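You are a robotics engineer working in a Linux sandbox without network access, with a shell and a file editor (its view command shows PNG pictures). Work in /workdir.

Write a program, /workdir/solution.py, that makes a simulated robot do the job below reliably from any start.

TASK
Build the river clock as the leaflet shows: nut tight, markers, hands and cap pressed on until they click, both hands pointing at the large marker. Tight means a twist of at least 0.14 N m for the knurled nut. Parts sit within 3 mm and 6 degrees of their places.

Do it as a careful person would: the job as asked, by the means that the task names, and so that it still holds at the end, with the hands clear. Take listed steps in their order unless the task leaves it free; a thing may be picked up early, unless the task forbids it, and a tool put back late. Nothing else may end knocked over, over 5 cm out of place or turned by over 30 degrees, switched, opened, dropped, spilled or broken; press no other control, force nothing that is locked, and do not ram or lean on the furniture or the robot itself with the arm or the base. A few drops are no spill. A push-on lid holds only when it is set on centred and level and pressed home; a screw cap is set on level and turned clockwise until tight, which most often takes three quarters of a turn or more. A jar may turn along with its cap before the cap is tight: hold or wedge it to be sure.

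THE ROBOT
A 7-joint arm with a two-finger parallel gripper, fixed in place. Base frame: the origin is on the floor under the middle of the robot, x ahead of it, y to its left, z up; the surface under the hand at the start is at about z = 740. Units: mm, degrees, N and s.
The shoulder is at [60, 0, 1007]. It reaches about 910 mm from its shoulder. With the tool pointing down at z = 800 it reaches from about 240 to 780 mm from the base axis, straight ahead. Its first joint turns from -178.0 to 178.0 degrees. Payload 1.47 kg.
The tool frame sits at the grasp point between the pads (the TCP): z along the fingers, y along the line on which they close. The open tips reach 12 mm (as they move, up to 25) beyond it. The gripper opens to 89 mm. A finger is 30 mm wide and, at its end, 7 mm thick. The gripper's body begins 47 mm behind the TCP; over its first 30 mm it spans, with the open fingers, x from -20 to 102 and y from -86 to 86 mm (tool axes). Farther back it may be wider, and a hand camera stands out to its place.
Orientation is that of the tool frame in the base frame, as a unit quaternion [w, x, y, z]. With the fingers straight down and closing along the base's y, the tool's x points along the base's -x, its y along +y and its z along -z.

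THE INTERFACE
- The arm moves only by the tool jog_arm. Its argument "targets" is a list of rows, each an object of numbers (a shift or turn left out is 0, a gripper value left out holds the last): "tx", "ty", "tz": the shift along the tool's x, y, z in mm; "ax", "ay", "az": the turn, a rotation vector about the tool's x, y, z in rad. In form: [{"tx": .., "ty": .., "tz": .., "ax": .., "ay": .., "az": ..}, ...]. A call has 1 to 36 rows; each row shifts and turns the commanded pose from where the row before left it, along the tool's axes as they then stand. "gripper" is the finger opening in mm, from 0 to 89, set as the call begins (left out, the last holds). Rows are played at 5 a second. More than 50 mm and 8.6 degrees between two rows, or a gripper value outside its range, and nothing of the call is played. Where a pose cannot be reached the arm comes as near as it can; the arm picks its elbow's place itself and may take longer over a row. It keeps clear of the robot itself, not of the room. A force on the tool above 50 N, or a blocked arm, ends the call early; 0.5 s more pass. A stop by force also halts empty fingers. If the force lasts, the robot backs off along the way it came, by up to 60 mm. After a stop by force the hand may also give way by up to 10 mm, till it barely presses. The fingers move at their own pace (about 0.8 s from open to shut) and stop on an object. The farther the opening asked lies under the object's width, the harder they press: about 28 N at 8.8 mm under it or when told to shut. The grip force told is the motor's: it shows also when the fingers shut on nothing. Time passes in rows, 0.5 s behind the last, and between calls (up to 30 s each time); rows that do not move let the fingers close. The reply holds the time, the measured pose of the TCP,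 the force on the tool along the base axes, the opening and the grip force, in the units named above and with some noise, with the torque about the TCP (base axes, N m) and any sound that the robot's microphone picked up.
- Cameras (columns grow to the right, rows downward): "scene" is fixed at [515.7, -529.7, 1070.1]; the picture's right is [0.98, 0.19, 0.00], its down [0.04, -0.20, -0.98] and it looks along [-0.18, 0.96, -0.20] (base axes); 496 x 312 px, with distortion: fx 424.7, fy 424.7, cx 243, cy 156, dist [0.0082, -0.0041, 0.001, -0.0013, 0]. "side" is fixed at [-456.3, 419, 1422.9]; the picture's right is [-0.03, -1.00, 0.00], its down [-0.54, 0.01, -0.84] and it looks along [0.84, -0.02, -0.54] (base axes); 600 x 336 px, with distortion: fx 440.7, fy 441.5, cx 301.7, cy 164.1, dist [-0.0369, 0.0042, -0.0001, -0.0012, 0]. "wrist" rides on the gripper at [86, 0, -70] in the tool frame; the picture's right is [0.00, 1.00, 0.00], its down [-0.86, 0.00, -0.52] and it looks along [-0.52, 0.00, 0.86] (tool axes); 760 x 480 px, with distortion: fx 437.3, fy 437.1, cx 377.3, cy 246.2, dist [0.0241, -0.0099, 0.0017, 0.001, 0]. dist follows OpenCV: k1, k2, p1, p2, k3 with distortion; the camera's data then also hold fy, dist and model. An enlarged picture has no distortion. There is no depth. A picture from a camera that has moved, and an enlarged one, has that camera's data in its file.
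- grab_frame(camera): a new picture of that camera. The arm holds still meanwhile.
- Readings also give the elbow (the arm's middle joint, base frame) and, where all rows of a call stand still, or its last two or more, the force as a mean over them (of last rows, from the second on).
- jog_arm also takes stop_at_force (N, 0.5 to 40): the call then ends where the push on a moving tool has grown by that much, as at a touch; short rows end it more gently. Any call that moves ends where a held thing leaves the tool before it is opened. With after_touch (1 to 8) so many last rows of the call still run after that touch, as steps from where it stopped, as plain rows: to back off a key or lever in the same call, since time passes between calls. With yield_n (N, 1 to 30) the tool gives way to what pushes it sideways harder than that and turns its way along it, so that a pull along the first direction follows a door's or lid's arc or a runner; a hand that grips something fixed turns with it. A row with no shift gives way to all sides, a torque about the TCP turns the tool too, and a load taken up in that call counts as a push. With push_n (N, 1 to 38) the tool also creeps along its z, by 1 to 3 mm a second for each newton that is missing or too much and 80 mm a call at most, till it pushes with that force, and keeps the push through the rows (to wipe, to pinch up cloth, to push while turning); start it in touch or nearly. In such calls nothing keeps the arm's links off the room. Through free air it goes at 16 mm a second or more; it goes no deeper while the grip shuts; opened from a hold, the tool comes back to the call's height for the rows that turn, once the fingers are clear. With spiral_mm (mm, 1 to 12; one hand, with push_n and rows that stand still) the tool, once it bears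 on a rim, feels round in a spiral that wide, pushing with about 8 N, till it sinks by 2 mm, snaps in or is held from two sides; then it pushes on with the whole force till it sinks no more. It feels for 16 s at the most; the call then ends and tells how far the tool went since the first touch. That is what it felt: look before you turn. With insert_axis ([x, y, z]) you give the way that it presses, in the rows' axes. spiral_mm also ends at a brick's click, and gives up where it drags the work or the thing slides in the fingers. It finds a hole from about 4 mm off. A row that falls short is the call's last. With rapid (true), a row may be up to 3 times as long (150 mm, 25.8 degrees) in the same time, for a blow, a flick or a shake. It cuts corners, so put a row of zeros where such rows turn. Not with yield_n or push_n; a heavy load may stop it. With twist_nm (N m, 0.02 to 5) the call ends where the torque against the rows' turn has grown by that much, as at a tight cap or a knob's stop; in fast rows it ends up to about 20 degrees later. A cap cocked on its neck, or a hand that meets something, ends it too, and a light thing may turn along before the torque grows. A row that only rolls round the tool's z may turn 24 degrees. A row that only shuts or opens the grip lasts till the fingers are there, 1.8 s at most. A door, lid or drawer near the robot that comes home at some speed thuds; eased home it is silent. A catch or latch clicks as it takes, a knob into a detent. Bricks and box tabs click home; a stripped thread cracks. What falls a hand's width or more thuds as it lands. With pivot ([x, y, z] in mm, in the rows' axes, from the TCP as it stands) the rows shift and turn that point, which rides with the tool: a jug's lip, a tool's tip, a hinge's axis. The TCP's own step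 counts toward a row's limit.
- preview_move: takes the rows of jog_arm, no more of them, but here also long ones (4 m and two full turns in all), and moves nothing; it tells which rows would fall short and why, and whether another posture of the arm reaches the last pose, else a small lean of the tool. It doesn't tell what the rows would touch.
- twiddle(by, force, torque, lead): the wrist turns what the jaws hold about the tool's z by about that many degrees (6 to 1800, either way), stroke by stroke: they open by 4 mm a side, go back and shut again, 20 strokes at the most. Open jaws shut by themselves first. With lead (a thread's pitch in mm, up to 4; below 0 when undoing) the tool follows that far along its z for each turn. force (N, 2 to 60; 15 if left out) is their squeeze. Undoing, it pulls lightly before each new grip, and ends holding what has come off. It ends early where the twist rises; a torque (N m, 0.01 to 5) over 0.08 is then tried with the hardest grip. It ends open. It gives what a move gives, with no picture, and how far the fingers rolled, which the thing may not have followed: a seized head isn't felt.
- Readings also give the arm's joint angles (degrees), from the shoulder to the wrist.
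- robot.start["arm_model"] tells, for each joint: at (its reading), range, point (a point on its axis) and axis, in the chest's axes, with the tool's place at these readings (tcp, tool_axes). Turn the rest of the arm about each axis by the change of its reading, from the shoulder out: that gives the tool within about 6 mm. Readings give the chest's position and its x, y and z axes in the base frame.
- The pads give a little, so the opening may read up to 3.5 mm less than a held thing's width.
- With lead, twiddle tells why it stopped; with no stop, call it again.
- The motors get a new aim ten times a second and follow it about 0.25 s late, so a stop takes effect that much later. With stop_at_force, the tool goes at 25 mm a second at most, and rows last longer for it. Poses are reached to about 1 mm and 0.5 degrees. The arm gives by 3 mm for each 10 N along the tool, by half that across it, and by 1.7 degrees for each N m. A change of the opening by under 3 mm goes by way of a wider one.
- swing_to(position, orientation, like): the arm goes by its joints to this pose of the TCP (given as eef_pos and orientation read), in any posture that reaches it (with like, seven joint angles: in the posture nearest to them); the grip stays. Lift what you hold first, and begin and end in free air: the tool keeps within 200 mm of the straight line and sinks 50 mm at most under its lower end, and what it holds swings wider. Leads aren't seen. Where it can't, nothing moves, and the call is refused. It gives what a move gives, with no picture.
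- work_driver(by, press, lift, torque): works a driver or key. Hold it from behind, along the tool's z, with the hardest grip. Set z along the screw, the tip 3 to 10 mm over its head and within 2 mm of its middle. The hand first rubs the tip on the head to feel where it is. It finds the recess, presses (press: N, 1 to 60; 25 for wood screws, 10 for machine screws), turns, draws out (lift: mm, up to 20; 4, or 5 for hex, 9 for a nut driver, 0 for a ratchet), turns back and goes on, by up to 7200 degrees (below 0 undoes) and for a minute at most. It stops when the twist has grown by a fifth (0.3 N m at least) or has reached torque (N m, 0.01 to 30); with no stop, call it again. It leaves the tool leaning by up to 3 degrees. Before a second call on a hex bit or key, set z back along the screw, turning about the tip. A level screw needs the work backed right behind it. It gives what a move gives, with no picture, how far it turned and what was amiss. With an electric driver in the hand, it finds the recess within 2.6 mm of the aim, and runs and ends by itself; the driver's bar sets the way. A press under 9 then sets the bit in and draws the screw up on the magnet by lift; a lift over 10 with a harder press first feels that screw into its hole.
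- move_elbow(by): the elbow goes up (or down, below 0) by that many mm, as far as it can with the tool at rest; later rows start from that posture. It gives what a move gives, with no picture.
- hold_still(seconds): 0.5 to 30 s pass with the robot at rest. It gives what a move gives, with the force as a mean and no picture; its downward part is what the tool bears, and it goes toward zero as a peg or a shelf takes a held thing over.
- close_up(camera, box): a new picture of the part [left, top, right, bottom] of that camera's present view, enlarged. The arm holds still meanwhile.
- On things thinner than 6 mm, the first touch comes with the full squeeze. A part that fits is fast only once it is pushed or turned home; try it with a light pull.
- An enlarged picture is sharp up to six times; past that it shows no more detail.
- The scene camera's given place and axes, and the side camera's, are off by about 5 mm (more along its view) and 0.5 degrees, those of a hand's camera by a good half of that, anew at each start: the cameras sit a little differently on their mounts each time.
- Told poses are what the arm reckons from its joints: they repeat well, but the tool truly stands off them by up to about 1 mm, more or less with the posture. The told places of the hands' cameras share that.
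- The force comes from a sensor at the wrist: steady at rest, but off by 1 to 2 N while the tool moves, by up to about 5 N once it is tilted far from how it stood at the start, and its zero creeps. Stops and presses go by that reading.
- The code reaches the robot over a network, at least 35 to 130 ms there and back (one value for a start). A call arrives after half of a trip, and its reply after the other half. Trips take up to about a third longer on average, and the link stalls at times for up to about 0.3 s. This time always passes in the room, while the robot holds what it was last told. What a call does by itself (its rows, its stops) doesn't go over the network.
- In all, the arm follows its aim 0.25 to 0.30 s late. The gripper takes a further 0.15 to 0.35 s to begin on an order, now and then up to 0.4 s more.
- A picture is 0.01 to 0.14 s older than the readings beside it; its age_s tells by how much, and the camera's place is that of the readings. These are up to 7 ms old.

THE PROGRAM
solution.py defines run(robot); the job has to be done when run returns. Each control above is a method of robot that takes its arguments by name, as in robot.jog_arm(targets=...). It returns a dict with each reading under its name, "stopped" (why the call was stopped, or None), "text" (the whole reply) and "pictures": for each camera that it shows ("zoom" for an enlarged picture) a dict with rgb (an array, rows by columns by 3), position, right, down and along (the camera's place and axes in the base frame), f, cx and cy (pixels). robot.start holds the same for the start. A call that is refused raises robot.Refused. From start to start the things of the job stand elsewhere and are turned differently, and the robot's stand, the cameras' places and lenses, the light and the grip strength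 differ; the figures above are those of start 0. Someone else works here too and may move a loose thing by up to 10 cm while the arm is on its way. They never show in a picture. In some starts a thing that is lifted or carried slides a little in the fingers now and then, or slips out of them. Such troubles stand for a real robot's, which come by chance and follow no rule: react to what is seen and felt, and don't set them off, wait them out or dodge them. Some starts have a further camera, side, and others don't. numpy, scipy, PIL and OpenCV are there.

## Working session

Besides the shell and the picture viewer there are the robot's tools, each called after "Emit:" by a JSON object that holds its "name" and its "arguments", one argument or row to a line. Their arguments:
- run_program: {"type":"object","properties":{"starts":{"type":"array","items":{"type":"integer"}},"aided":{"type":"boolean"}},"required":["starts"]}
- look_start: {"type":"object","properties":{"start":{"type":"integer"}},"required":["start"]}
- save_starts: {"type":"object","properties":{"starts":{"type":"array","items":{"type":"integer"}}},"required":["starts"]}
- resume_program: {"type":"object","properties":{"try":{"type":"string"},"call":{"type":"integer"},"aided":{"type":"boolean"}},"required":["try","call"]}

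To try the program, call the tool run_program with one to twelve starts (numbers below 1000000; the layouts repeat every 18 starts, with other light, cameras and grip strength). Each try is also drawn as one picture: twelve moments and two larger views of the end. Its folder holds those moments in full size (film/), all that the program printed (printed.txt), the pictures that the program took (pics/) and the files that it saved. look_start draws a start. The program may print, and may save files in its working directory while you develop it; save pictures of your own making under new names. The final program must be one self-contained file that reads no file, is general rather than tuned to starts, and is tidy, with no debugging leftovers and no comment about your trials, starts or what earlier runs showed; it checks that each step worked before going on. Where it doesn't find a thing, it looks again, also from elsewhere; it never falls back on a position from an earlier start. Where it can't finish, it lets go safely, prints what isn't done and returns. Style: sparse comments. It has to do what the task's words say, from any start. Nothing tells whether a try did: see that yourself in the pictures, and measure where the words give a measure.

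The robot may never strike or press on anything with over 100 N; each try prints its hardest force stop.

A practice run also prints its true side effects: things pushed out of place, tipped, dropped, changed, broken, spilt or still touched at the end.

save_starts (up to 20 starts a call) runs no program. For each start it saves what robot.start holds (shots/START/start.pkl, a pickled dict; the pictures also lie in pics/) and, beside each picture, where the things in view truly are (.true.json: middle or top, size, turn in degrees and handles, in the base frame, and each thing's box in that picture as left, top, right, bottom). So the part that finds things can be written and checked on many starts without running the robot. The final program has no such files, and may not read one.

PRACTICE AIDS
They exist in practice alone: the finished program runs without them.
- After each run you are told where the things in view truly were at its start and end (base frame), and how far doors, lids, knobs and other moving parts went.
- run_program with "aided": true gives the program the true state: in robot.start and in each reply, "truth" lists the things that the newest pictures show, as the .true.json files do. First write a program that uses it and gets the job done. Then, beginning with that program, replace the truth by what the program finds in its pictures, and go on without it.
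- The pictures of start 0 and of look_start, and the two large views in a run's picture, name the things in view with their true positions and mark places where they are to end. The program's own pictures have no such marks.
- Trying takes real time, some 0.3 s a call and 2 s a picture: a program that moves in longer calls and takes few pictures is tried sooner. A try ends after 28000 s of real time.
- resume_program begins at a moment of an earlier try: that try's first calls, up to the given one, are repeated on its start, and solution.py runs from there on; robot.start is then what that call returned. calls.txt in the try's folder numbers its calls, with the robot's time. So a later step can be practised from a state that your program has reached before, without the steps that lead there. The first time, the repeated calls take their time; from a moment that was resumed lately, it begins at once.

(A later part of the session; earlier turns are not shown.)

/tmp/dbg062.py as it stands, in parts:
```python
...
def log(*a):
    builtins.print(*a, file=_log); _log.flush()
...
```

Emit:
{"name": "run_program", "arguments": {
  "starts": [236,237,238,239,240,241,242,243,244,245,246,250]
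}}

```text
start 236: the program ran to its end; ended at 667 s after 399 calls; force stops 0; side effects: none; picture: runs/067_start236/film.png
truly, at the start (base frame, mm): clock movement middle [682.0, 228.0, 774.0], turned -141.0 degrees; clock face middle [344.0, 473.0, 771.0], turned -45.0 degrees; washer middle [670.0, -24.0, 767.0], turned -133.0 degrees; large hour marker middle [507.0, 58.0, 748.0], turned 108.0 degrees; small hour marker middle [566.0, 204.0, 748.0], turned 179.0 degrees; small hour marker middle [685.0, 28.0, 748.0], turned 19.0 degrees; small hour marker middle [757.0, 151.0, 748.0], turned 22.0 degrees; knurled nut middle [609.0, 174.0, 744.0], turned -84.0 degrees; hour hand middle [723.0, 170.0, 744.0], turned -31.0 degrees; minute hand middle [810.0, 90.0, 744.0], turned -7.0 degrees; center cap middle [655.0, 85.0, 745.0], turned -156.0 degrees; drying rest middle [340.0, 469.0, 752.0], turned -57.0 degrees; leaflet middle [669.0, 484.0, 873.0], turned -46.0 degrees
truly, at the end (base frame, mm): clock movement middle [485.0, 315.0, 786.0], turned -46.0 degrees; clock face middle [489.0, 319.0, 777.0], turned -44.0 degrees; washer middle [485.0, 314.0, 785.0], turned -137.0 degrees; large hour marker middle [528.0, 360.0, 785.0], turned 132.0 degrees; small hour marker middle [530.0, 272.0, 785.0], turned -157.0 degrees; small hour marker middle [443.0, 270.0, 785.0], turned 26.0 degrees; small hour marker middle [440.0, 357.0, 785.0], turned 56.0 degrees; knurled nut middle [485.0, 315.0, 790.0], turned 29.0 degrees; hour hand middle [495.0, 326.0, 802.0], turned -44.0 degrees; minute hand middle [500.0, 331.0, 811.0], turned -44.0 degrees; center cap middle [485.0, 315.0, 820.0], turned -120.0 degrees; leaflet middle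 [669.0, 484.0, 873.0], turned -46.0 degrees; drying rest middle [340.0, 469.0, 752.0], turned -57.0 degrees; drilled block middle [611.0, 31.0, 753.0], turned -43.0 degrees
The nut was twisted with 0.17 N m.
The clock is built.

start 237: the program ran to its end; ended at 647 s after 392 calls; force stops 0; side effects: none; picture: runs/067_start237/film.png
truly, at the start (base frame, mm): clock movement middle [739.0, 33.0, 774.0], turned -40.0 degrees; clock face middle [340.0, 561.0, 771.0], turned -6.0 degrees; washer middle [651.0, 70.0, 767.0], turned -135.0 degrees; large hour marker middle [483.0, 191.0, 748.0], turned 19.0 degrees; small hour marker middle [459.0, 162.0, 748.0], turned 14.0 degrees; small hour marker middle [552.0, 237.0, 748.0], turned -169.0 degrees; small hour marker middle [481.0, 130.0, 748.0], turned 25.0 degrees; knurled nut middle [609.0, 271.0, 744.0], turned 175.0 degrees; hour hand middle [651.0, 154.0, 744.0], turned 9.0 degrees; minute hand middle [714.0, 231.0, 744.0], turned 4.0 degrees; center cap middle [674.0, 288.0, 745.0], turned 116.0 degrees; drying rest middle [340.0, 555.0, 752.0], turned -18.0 degrees; leaflet middle [657.0, 569.0, 873.0], turned -45.0 degrees; drilled block middle [594.0, 127.0, 753.0], turned -45.0 degrees
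truly, at the end (base frame, mm): clock movement middle [484.0, 385.0, 786.0], turned -45.0 degrees; clock face middle [488.0, 389.0, 777.0], turned -46.0 degrees; washer middle [484.0, 384.0, 785.0], turned -136.0 degrees; large hour marker middle [529.0, 428.0, 785.0], turned 46.0 degrees; small hour marker middle [440.0, 342.0, 785.0], turned 35.0 degrees; small hour marker middle [527.0, 340.0, 785.0], turned -160.0 degrees; small hour marker middle [442.0, 430.0, 785.0], turned 51.0 degrees; knurled nut middle [484.0, 385.0, 790.0], turned -74.0 degrees; hour hand middle [495.0, 395.0, 802.0], turned -46.0 degrees; minute hand middle [500.0, 400.0, 811.0], turned -46.0 degrees; center cap middle [484.0, 385.0, 820.0], turned 136.0 degrees; leaflet middle [657.0, 569.0, 873.0], turned -45.0 degrees; drying rest middle [340.0, 555.0, 752.0], turned -18.0 degrees; drilled block middle [594.0, 127.0, 753.0], turned -45.0 degrees
nut: the fingers missed the nut
The nut was twisted with 0.23 N m.
The clock is built.

start 238: the program ran to its end; ended at 700 s after 414 calls; force stops 0; side effects: none; picture: runs/067_start238/film.png
truly, at the start (base frame, mm): clock movement middle [742.0, 317.0, 774.0], turned -50.0 degrees; clock face middle [444.0, 517.0, 771.0], turned -29.0 degrees; washer middle [722.0, 70.0, 767.0], turned -135.0 degrees; large hour marker middle [638.0, 154.0, 758.0], turned -135.0 degrees; small hour marker middle [522.0, 150.0, 748.0], turned 9.0 degrees; small hour marker middle [664.0, 1.0, 748.0], turned 164.0 degrees; small hour marker middle [585.0, 62.0, 748.0], turned 106.0 degrees; knurled nut middle [491.0, 228.0, 744.0], turned -123.0 degrees; hour hand middle [758.0, 145.0, 744.0], turned -97.0 degrees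; minute hand middle [826.0, 233.0, 744.0], turned -53.0 degrees; center cap middle [673.0, 266.0, 745.0], turned -148.0 degrees; drying rest middle [442.0, 512.0, 752.0], turned -41.0 degrees
truly, at the end (base frame, mm): clock movement middle [554.0, 385.0, 786.0], turned -45.0 degrees; clock face middle [559.0, 389.0, 777.0], turned -46.0 degrees; washer middle [555.0, 386.0, 785.0], turned -136.0 degrees; large hour marker middle [599.0, 429.0, 785.0], turned -106.0 degrees; small hour marker middle [510.0, 343.0, 785.0], turned 35.0 degrees; small hour marker middle [512.0, 430.0, 785.0], turned -149.0 degrees; small hour marker middle [598.0, 341.0, 785.0], turned 144.0 degrees; knurled nut middle [554.0, 385.0, 790.0], turned -21.0 degrees; hour hand middle [565.0, 396.0, 802.0], turned -45.0 degrees; minute hand middle [570.0, 401.0, 811.0], turned -46.0 degrees; center cap middle [554.0, 385.0, 820.0], turned -126.0 degrees; drying rest middle [442.0, 512.0, 752.0], turned -41.0 degrees; leaflet middle [749.0, 555.0, 873.0], turned -47.0 degrees; drilled block middle [665.0, 127.0, 753.0], turned -45.0 degrees
The nut was twisted with 0.28 N m.
The clock is built.

start 239: the program ran to its end; ended at 632 s after 372 calls; force stops 0; side effects: none; picture: runs/067_start239/film.png
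truly, at the start (base frame, mm): clock movement middle [533.0, 342.0, 774.0], turned -87.0 degrees; clock face middle [169.0, 555.0, 771.0], turned -71.0 degrees; washer middle [545.0, 105.0, 767.0], turned -135.0 degrees; large hour marker middle [412.0, 265.0, 748.0], turned -46.0 degrees; small hour marker middle [339.0, 160.0, 748.0], turned -45.0 degrees; small hour marker middle [491.0, 39.0, 748.0], turned -63.0 degrees; small hour marker middle [379.0, 143.0, 748.0], turned -68.0 degrees; knurled nut middle [359.0, 221.0, 744.0], turned 28.0 degrees; hour hand middle [575.0, 287.0, 744.0], turned -53.0 degrees; minute hand middle [684.0, 237.0, 744.0], turned -14.0 degrees; center cap middle [491.0, 272.0, 745.0], turned -123.0 degrees; drilled block middle [488.0, 163.0, 753.0], turned -45.0 degrees
truly, at the end (base frame, mm): clock movement middle [379.0, 421.0, 786.0], turned 45.0 degrees; clock face middle [383.0, 425.0, 777.0], turned -42.0 degrees; washer middle [379.0, 421.0, 785.0], turned -133.0 degrees; large hour marker middle [421.0, 467.0, 785.0], turned -162.0 degrees; small hour marker middle [337.0, 375.0, 785.0], turned -27.0 degrees; small hour marker middle [333.0, 463.0, 785.0], turned -20.0 degrees; small hour marker middle [425.0, 379.0, 785.0], turned -45.0 degrees; knurled nut middle [379.0, 421.0, 790.0], turned 140.0 degrees; hour hand middle [389.0, 432.0, 802.0], turned -42.0 degrees; minute hand middle [394.0, 437.0, 811.0], turned -42.0 degrees; center cap middle [379.0, 421.0, 820.0], turned -110.0 degrees; leaflet middle [562.0, 540.0, 873.0], turned -45.0 degrees; drying rest middle [164.0, 553.0, 752.0], turned -83.0 degrees; drilled block middle [488.0, 163.0, 753.0], turned -45.0 degrees
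The nut was twisted with 0.23 N m.
The clock is built.

start 240: the program ran to its end; ended at 634 s after 375 calls; force stops 0; side effects: none; picture: runs/067_start240/film.png
truly, at the start (base frame, mm): clock movement middle [532.0, 261.0, 774.0], turned 167.0 degrees; clock face middle [196.0, 541.0, 771.0], turned -55.0 degrees; washer middle [545.0, 35.0, 767.0], turned -135.0 degrees; large hour marker middle [374.0, 110.0, 748.0], turned 80.0 degrees; small hour marker middle [297.0, 236.0, 748.0], turned 80.0 degrees; small hour marker middle [545.0, 108.0, 748.0], turned 166.0 degrees; small hour marker middle [403.0, 38.0, 748.0], turned 25.0 degrees; knurled nut middle [463.0, 228.0, 744.0], turned -131.0 degrees; hour hand middle [592.0, 185.0, 744.0], turned -36.0 degrees; minute hand middle [628.0, 121.0, 744.0], turned -18.0 degrees; center cap middle [486.0, 173.0, 745.0], turned -70.0 degrees; drilled block middle [488.0, 92.0, 753.0], turned -45.0 degrees
truly, at the end (base frame, mm): clock movement middle [377.0, 350.0, 786.0], turned -135.0 degrees; clock face middle [381.0, 354.0, 777.0], turned -44.0 degrees; washer middle [377.0, 350.0, 785.0], turned -135.0 degrees; large hour marker middle [421.0, 395.0, 785.0], turned 106.0 degrees; small hour marker middle [422.0, 307.0, 785.0], turned 80.0 degrees; small hour marker middle [334.0, 306.0, 785.0], turned -162.0 degrees; small hour marker middle [333.0, 394.0, 785.0], turned 62.0 degrees; knurled nut middle [377.0, 350.0, 790.0], turned -15.0 degrees; hour hand middle [388.0, 361.0, 802.0], turned -44.0 degrees; minute hand middle [393.0, 366.0, 811.0], turned -44.0 degrees; center cap middle [377.0, 350.0, 820.0], turned -48.0 degrees; leaflet middle [608.0,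 436.0, 873.0], turned -51.0 degrees; drying rest middle [192.0, 538.0, 752.0], turned -67.0 degrees; drilled block middle [488.0, 92.0, 753.0], turned -45.0 degrees
The nut was twisted with 0.19 N m.
The clock is built.

start 241: the program ran to its end; ended at 733 s after 411 calls; force stops 0; side effects: none; picture: runs/067_start241/film.png
truly, at the start (base frame, mm): clock movement middle [707.0, 228.0, 774.0], turned -159.0 degrees; clock face middle [260.0, 363.0, 771.0], turned -25.0 degrees; washer middle [533.0, -4.0, 767.0], turned -150.0 degrees; large hour marker middle [618.0, 170.0, 748.0], turned -28.0 degrees; small hour marker middle [548.0, 134.0, 748.0], turned 63.0 degrees; small hour marker middle [620.0, 90.0, 748.0], turned -125.0 degrees; small hour marker middle [698.0, 134.0, 748.0], turned 123.0 degrees; knurled nut middle [608.0, 253.0, 744.0], turned 7.0 degrees; hour hand middle [774.0, 335.0, 744.0], turned 0.0 degrees; minute hand middle [686.0, 59.0, 744.0], turned -23.0 degrees; center cap middle [634.0, 133.0, 745.0], turned -32.0 degrees; drilled block middle [493.0, 67.0, 753.0], turned -60.0 degrees; drying rest middle [258.0, 358.0, 752.0], turned -37.0 degrees; leaflet middle [616.0, 544.0, 873.0], turned -46.0 degrees
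truly, at the end (base frame, mm): clock movement middle [484.0, 314.0, 786.0], turned -135.0 degrees; clock face middle [488.0, 318.0, 777.0], turned -46.0 degrees; washer middle [484.0, 314.0, 785.0], turned -136.0 degrees; large hour marker middle [528.0, 358.0, 785.0], turned -1.0 degrees; small hour marker middle [440.0, 271.0, 785.0], turned 91.0 degrees; small hour marker middle [527.0, 270.0, 785.0], turned -73.0 degrees; small hour marker middle [441.0, 359.0, 785.0], turned 155.0 degrees; knurled nut middle [484.0, 314.0, 790.0], turned 166.0 degrees; hour hand middle [495.0, 325.0, 802.0], turned -46.0 degrees; minute hand middle [500.0, 330.0, 811.0], turned -46.0 degrees; center cap middle [484.0, 314.0, 820.0], turned 0.0 degrees; leaflet middle [616.0, 544.0, 873.0], turned -46.0 degrees; drying rest middle [258.0, 358.0, 752.0], turned -37.0 degrees; drilled block middle [493.0, 67.0, 753.0], turned -60.0 degrees
The nut was twisted with 0.21 N m.
hour hand: the fingers missed the hour hand
The clock is built.

start 242: the program ran to its end; ended at 699 s after 405 calls; force stops 0; side effects: none; picture: runs/067_start242/film.png
truly, at the start (base frame, mm): clock movement middle [531.0, 315.0, 774.0], turned 10.0 degrees; clock face middle [125.0, 541.0, 771.0], turned -54.0 degrees; washer middle [510.0, 70.0, 767.0], turned -135.0 degrees; large hour marker middle [426.0, 154.0, 758.0], turned -135.0 degrees; small hour marker middle [277.0, 280.0, 748.0], turned 121.0 degrees; small hour marker middle [540.0, 227.0, 748.0], turned 116.0 degrees; small hour marker middle [385.0, 148.0, 748.0], turned 144.0 degrees; knurled nut middle [428.0, 265.0, 744.0], turned -34.0 degrees; hour hand middle [698.0, 330.0, 744.0], turned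 5.0 degrees; minute hand middle [640.0, 294.0, 744.0], turned -16.0 degrees; center cap middle [316.0, 177.0, 745.0], turned -78.0 degrees; drilled block middle [453.0, 127.0, 753.0], turned -45.0 degrees
truly, at the end (base frame, mm): clock movement middle [344.0, 385.0, 786.0], turned 45.0 degrees; clock face middle [348.0, 389.0, 777.0], turned -46.0 degrees; washer middle [344.0, 386.0, 785.0], turned -136.0 degrees; large hour marker middle [389.0, 429.0, 785.0], turned -114.0 degrees; small hour marker middle [388.0, 341.0, 785.0], turned 113.0 degrees; small hour marker middle [301.0, 430.0, 785.0], turned 135.0 degrees; small hour marker middle [300.0, 342.0, 785.0], turned 141.0 degrees; knurled nut middle [344.0, 385.0, 790.0], turned 146.0 degrees; hour hand middle [355.0, 396.0, 802.0], turned -46.0 degrees; minute hand middle [360.0, 401.0, 811.0], turned -46.0 degrees; center cap middle [344.0, 385.0, 820.0], turned -67.0 degrees; leaflet middle [518.0, 580.0, 873.0], turned -46.0 degrees; drying rest middle [120.0, 538.0, 752.0], turned -66.0 degrees; drilled block middle [453.0, 127.0, 753.0], turned -45.0 degrees
The nut was twisted with 0.21 N m.
The clock is built.

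start 243: the program ran to its end; ended at 741 s after 442 calls; force stops 0; side effects: none; picture: runs/067_start243/film.png
truly, at the start (base frame, mm): clock movement middle [690.0, 62.0, 774.0], turned -78.0 degrees; clock face middle [221.0, 460.0, 771.0], turned -47.0 degrees; washer middle [502.0, 57.0, 767.0], turned -140.0 degrees; large hour marker middle [475.0, 180.0, 748.0], turned -128.0 degrees; small hour marker middle [390.0, 56.0, 748.0], turned 145.0 degrees; small hour marker middle [557.0, 32.0, 748.0], turned -66.0 degrees; small hour marker middle [527.0, -24.0, 748.0], turned -13.0 degrees; knurled nut middle [466.0, 225.0, 744.0], turned -175.0 degrees; hour hand middle [562.0, 242.0, 744.0], turned 110.0 degrees; minute hand middle [656.0, 213.0, 744.0], turned 4.0 degrees; center cap middle [497.0, 182.0, 745.0], turned -138.0 degrees; drilled block middle [450.0, 118.0, 753.0], turned -50.0 degrees
truly, at the end (base frame, mm): clock movement middle [378.0, 350.0, 786.0], turned -46.0 degrees; clock face middle [382.0, 354.0, 777.0], turned -44.0 degrees; washer middle [378.0, 350.0, 785.0], turned -112.0 degrees; large hour marker middle [421.0, 395.0, 785.0], turned 75.0 degrees; small hour marker middle [335.0, 305.0, 785.0], turned -178.0 degrees; small hour marker middle [423.0, 307.0, 785.0], turned -24.0 degrees; small hour marker middle [333.0, 393.0, 785.0], turned 36.0 degrees; knurled nut middle [378.0, 350.0, 790.0], turned -52.0 degrees; hour hand middle [388.0, 361.0, 802.0], turned -44.0 degrees; minute hand middle [393.0, 366.0, 811.0], turned -43.0 degrees; center cap middle [378.0, 350.0, 820.0], turned -116.0 degrees; leaflet middle [599.0, 477.0, 873.0], turned -47.0 degrees; drying rest middle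 [217.0, 456.0, 752.0], turned -59.0 degrees; drilled block middle [450.0, 118.0, 753.0], turned -50.0 degrees
The nut was twisted with 0.19 N m.
minute hand: the fingers missed the minute hand
The clock is built.

start 244: the program ran to its end; ended at 745 s after 464 calls; force stops 0; side effects: none; picture: runs/067_start244/film.png
truly, at the start (base frame, mm): clock movement middle [434.0, 197.0, 774.0], turned 126.0 degrees; clock face middle [348.0, 566.0, 771.0], turned -60.0 degrees; washer middle [653.0, 49.0, 767.0], turned -139.0 degrees; large hour marker middle [645.0, 168.0, 748.0], turned -2.0 degrees; small hour marker middle [460.0, 126.0, 748.0], turned 139.0 degrees; small hour marker middle [732.0, 113.0, 748.0], turned 110.0 degrees; small hour marker middle [557.0, 80.0, 748.0], turned -132.0 degrees; knurled nut middle [608.0, 196.0, 744.0], turned 152.0 degrees; hour hand middle [687.0, 199.0, 744.0], turned -79.0 degrees; minute hand middle [835.0, 172.0, 744.0], turned -26.0 degrees; center cap middle [715.0, 272.0, 745.0], turned 26.0 degrees; drying rest middle [343.0, 563.0, 752.0], turned -72.0 degrees
truly, at the end (base frame, mm): clock movement middle [520.0, 349.0, 786.0], turned 135.0 degrees; clock face middle [524.0, 353.0, 777.0], turned -46.0 degrees; washer middle [520.0, 349.0, 785.0], turned -133.0 degrees; large hour marker middle [565.0, 392.0, 785.0], turned 26.0 degrees; small hour marker middle [475.0, 306.0, 785.0], turned 165.0 degrees; small hour marker middle [563.0, 305.0, 785.0], turned 144.0 degrees; small hour marker middle [477.0, 394.0, 785.0], turned -105.0 degrees; knurled nut middle [520.0, 349.0, 790.0], turned -87.0 degrees; hour hand middle [531.0, 360.0, 802.0], turned -46.0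 degrees; minute hand middle [536.0, 364.0, 811.0], turned -46.0 degrees; center cap middle [520.0, 349.0, 820.0], turned 50.0 degrees; leaflet middle [699.0, 527.0, 873.0], turned -47.0 degrees; drilled block middle [600.0, 110.0, 753.0], turned -49.0 degrees; drying rest middle [343.0, 563.0, 752.0], turned -72.0 degrees
The nut was twisted with 0.18 N m.
The clock is built.

start 245: the program ran to its end; ended at 639 s after 389 calls; force stops 0; side effects: none; picture: runs/067_start245/film.png
truly, at the start (base frame, mm): clock movement middle [643.0, 101.0, 774.0], turned 128.0 degrees; clock face middle [278.0, 497.0, 771.0], turned -27.0 degrees; washer middle [600.0, 44.0, 767.0], turned -136.0 degrees; large hour marker middle [447.0, 82.0, 748.0], turned -163.0 degrees; small hour marker middle [455.0, 198.0, 748.0], turned 98.0 degrees; small hour marker middle [585.0, -10.0, 748.0], turned -163.0 degrees; small hour marker middle [517.0, 41.0, 748.0], turned 18.0 degrees; knurled nut middle [555.0, 241.0, 744.0], turned -118.0 degrees; hour hand middle [628.0, 253.0, 744.0], turned 24.0 degrees; minute hand middle [759.0, 242.0, 744.0], turned -52.0 degrees; center cap middle [542.0, 302.0, 745.0], turned 145.0 degrees; drying rest middle [276.0, 492.0, 752.0], turned -39.0 degrees; leaflet middle [547.0, 563.0, 873.0], turned -40.0 degrees; drilled block middle [543.0, 102.0, 753.0], turned -46.0 degrees
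truly, at the end (base frame, mm): clock movement middle [413.0, 386.0, 786.0], turned 134.0 degrees; clock face middle [417.0, 390.0, 777.0], turned -43.0 degrees; washer middle [414.0, 385.0, 785.0], turned -139.0 degrees; large hour marker middle [456.0, 432.0, 785.0], turned 176.0 degrees; small hour marker middle [459.0, 344.0, 785.0], turned 98.0 degrees; small hour marker middle [368.0, 428.0, 785.0], turned -115.0 degrees; small hour marker middle [372.0, 340.0, 785.0], turned 60.0 degrees; knurled nut middle [413.0, 386.0, 790.0], turned 12.0 degrees; hour hand middle [424.0, 397.0, 802.0], turned -43.0 degrees; minute hand middle [428.0, 402.0, 811.0], turned -43.0 degrees; center cap middle [413.0, 386.0, 820.0], turned 158.0 degrees; leaflet middle [547.0, 563.0, 873.0], turned -40.0 degrees; drying rest middle [276.0, 492.0, 752.0], turned -39.0 degrees; drilled block middle [543.0, 102.0, 753.0], turned -46.0 degrees
The nut was twisted with 0.18 N m.
The clock is built.

start 246: the program ran to its end; ended at 636 s after 372 calls; force stops 0; side effects: none; picture: runs/067_start246/film.png
truly, at the start (base frame, mm): clock movement middle [627.0, 208.0, 774.0], turned -35.0 degrees; clock face middle [234.0, 389.0, 771.0], turned -23.0 degrees; washer middle [616.0, 35.0, 767.0], turned -135.0 degrees; large hour marker middle [421.0, 139.0, 748.0], turned 139.0 degrees; small hour marker middle [578.0, 153.0, 748.0], turned -155.0 degrees; small hour marker middle [528.0, 4.0, 748.0], turned 161.0 degrees; small hour marker middle [693.0, -8.0, 748.0], turned -109.0 degrees; knurled nut middle [446.0, 182.0, 744.0], turned 53.0 degrees; hour hand middle [684.0, 169.0, 744.0], turned -56.0 degrees; minute hand middle [727.0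, 231.0, 744.0], turned 1.0 degrees; center cap middle [620.0, 121.0, 745.0], turned 10.0 degrees; drilled block middle [559.0, 92.0, 753.0], turned -45.0 degrees
truly, at the end (base frame, mm): clock movement middle [449.0, 351.0, 786.0], turned -45.0 degrees; clock face middle [454.0, 355.0, 777.0], turned -45.0 degrees; washer middle [450.0, 351.0, 785.0], turned -136.0 degrees; large hour marker middle [494.0, 395.0, 785.0], turned 163.0 degrees; small hour marker middle [493.0, 307.0, 785.0], turned -127.0 degrees; small hour marker middle [406.0, 308.0, 785.0], turned -154.0 degrees; small hour marker middle [406.0, 395.0, 785.0], turned -63.0 degrees; knurled nut middle [449.0, 351.0, 790.0], turned 139.0 degrees; hour hand middle [460.0, 361.0, 802.0], turned -45.0 degrees; minute hand middle [465.0, 366.0, 811.0], turned -46.0 degrees; center cap middle [449.0, 351.0, 820.0], turned 42.0 degrees; leaflet middle [622.0, 511.0, 873.0], turned -38.0 degrees; drying rest middle [232.0, 384.0, 752.0], turned -35.0 degrees; drilled block middle [559.0, 92.0, 753.0], turned -45.0 degrees
The nut was twisted with 0.23 N m.
The clock is built.

start 250: the program ran to its end; ended at 847 s after 488 calls; force stops 0; side effects: none; picture: runs/067_start250/film.png
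truly, at the start (base frame, mm): clock movement middle [645.0, 103.0, 774.0], turned 37.0 degrees; clock face middle [313.0, 674.0, 771.0], turned -25.0 degrees; washer middle [616.0, 176.0, 767.0], turned -135.0 degrees; large hour marker middle [532.0, 260.0, 758.0], turned -135.0 degrees; small hour marker middle [426.0, 287.0, 748.0], turned -16.0 degrees; small hour marker middle [701.0, 231.0, 748.0], turned -62.0 degrees; small hour marker middle [466.0, 254.0, 748.0], turned 88.0 degrees; knurled nut middle [639.0, 398.0, 744.0], turned 148.0 degrees; hour hand middle [650.0, 326.0, 744.0], turned -84.0 degrees; minute hand middle [753.0, 403.0, 744.0], turned -16.0 degrees; center cap middle [532.0, 343.0, 745.0], turned -136.0 degrees
truly, at the end (base frame, mm): clock movement middle [449.0, 492.0, 786.0], turned 45.0 degrees; clock face middle [453.0, 496.0, 777.0], turned -47.0 degrees; washer middle [449.0, 492.0, 785.0], turned -136.0 degrees; large hour marker middle [494.0, 534.0, 785.0], turned -121.0 degrees; small hour marker middle [404.0, 449.0, 785.0], turned 106.0 degrees; small hour marker middle [406.0, 537.0, 785.0], turned -38.0 degrees; small hour marker middle [491.0, 447.0, 785.0], turned 99.0 degrees; knurled nut middle [449.0, 492.0, 790.0], turned -98.0 degrees; hour hand middle [459.0, 503.0, 802.0], turned -46.0 degrees; minute hand middle [465.0, 507.0, 811.0], turned -47.0 degrees; center cap middle [449.0, 492.0, 820.0], turned -127.0 degrees; leaflet middle [645.0, 659.0, 873.0], turned -45.0 degrees; drying rest middle [310.0, 669.0, 752.0], turned -37.0 degrees; drilled block middle [559.0, 233.0, 753.0], turned -45.0 degrees
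The nut was twisted with 0.20 N m.
marker at 6: the fingers missed the small marker
minute hand: the arm stopped on its way: stopped in row 9: the held thing left the tool; the commanded pose is now the measured one
The clock is built.
```

```bash
cd /workdir; cmp solution.py runs/067_start250/solution.py && echo same; grep -c "log(\|pickle\|open(" solution.py; python3 - <<'E'
import cv2,glob,numpy as np
ims=[]
for d in sorted(glob.glob('/workdir/runs/067_*')):
    im=cv2.imread(d+'/film.png')[600:,640:]; im=cv2.resize(im,(480,300),interpolation=cv2.INTER_AREA); cv2.putText(im,d[-3:],(5,290),0,.8,(255,255,255),2); ims.append(im)
cv2.imwrite('/workdir/m1.png',np.vstack([np.hstack(ims[i:i+4]) for i in (0,4,8)]))
E
```

```text
same
5
```

View /workdir/m1.png

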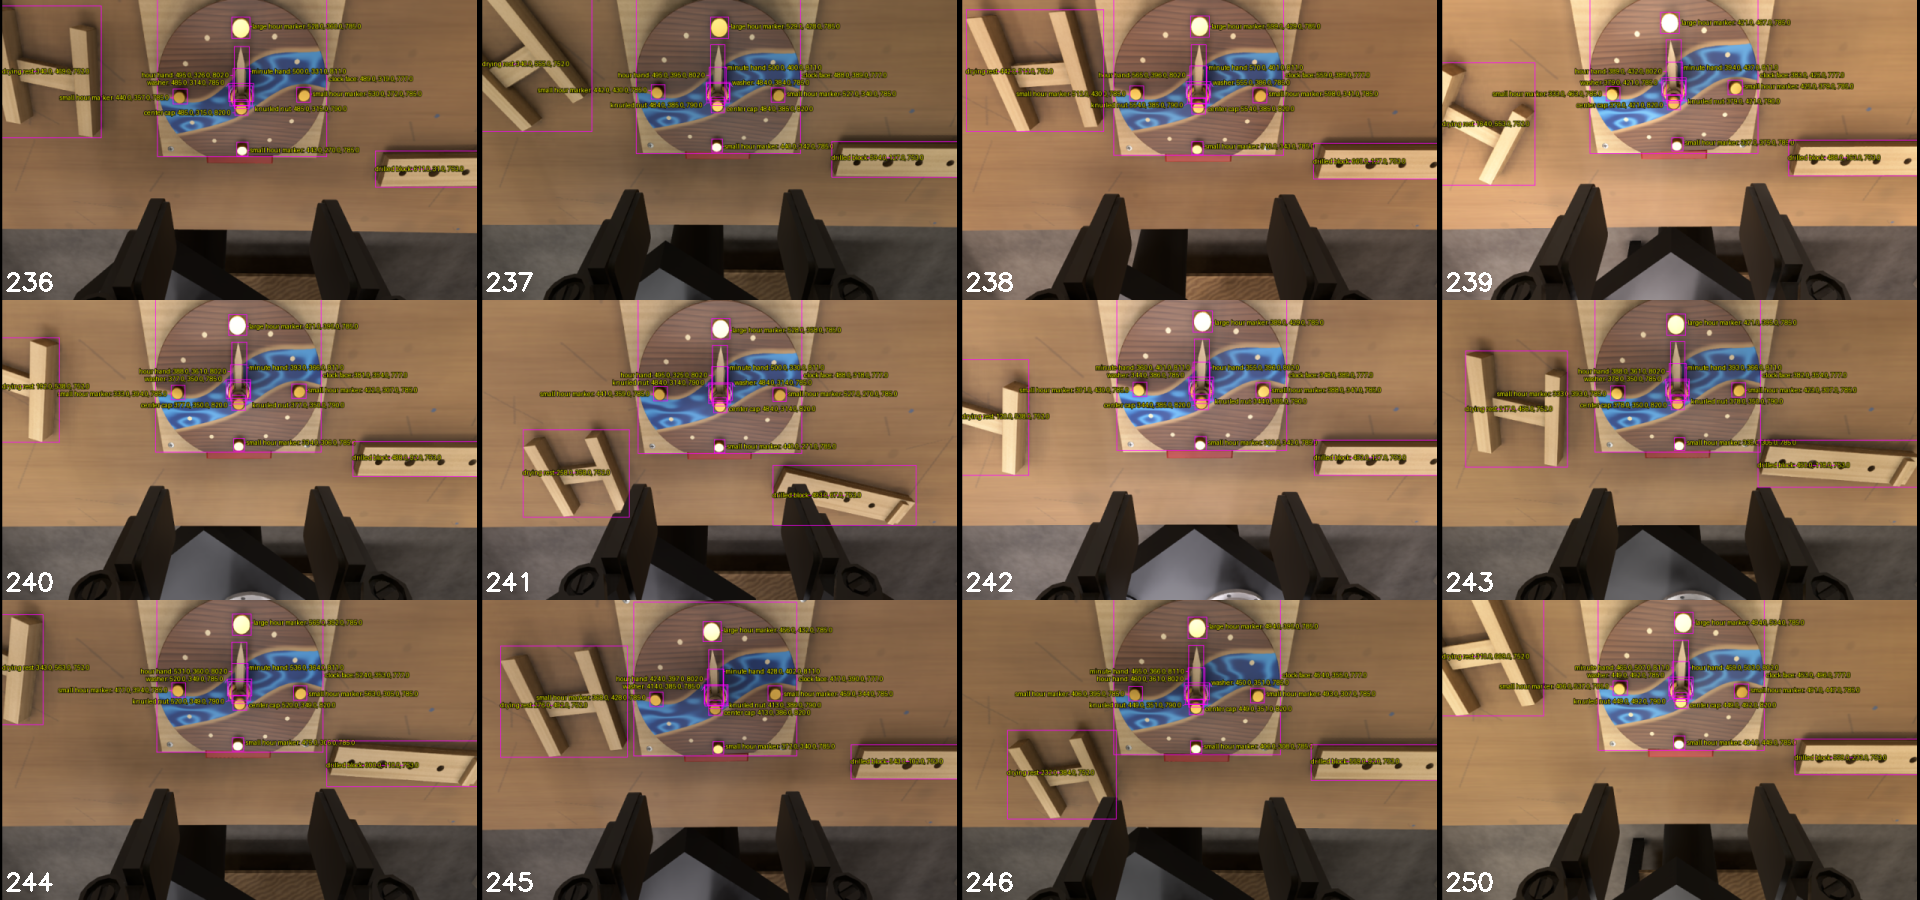

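```bash
cd /workdir; grep -n "log(\|pickle\|open(" solution.py | cut -c1-140; python3 -m py_compile solution.py && echo ok
```

```text
62:        self.tone = cv2.GaussianBlur(np.log(self.rgb + 20), (0, 0), .8)
211:    logs = np.log(cv2.GaussianBlur(view.rgb, (0, 0), 1.5)[::4, ::4].reshape(-1, 3) + 4)
218:    if colour[0] > math.log(252):
226:    (r, g, b), burnt = np.moveaxis(np.log(rgb + 4) - colour.astype(np.float32), 2, 0), ramp(rgb, 244, 252)
578:    logs = np.log(cv2.GaussianBlur(view.rgb, (0, 0), 2)[::4, ::4] + 4)
ok
```

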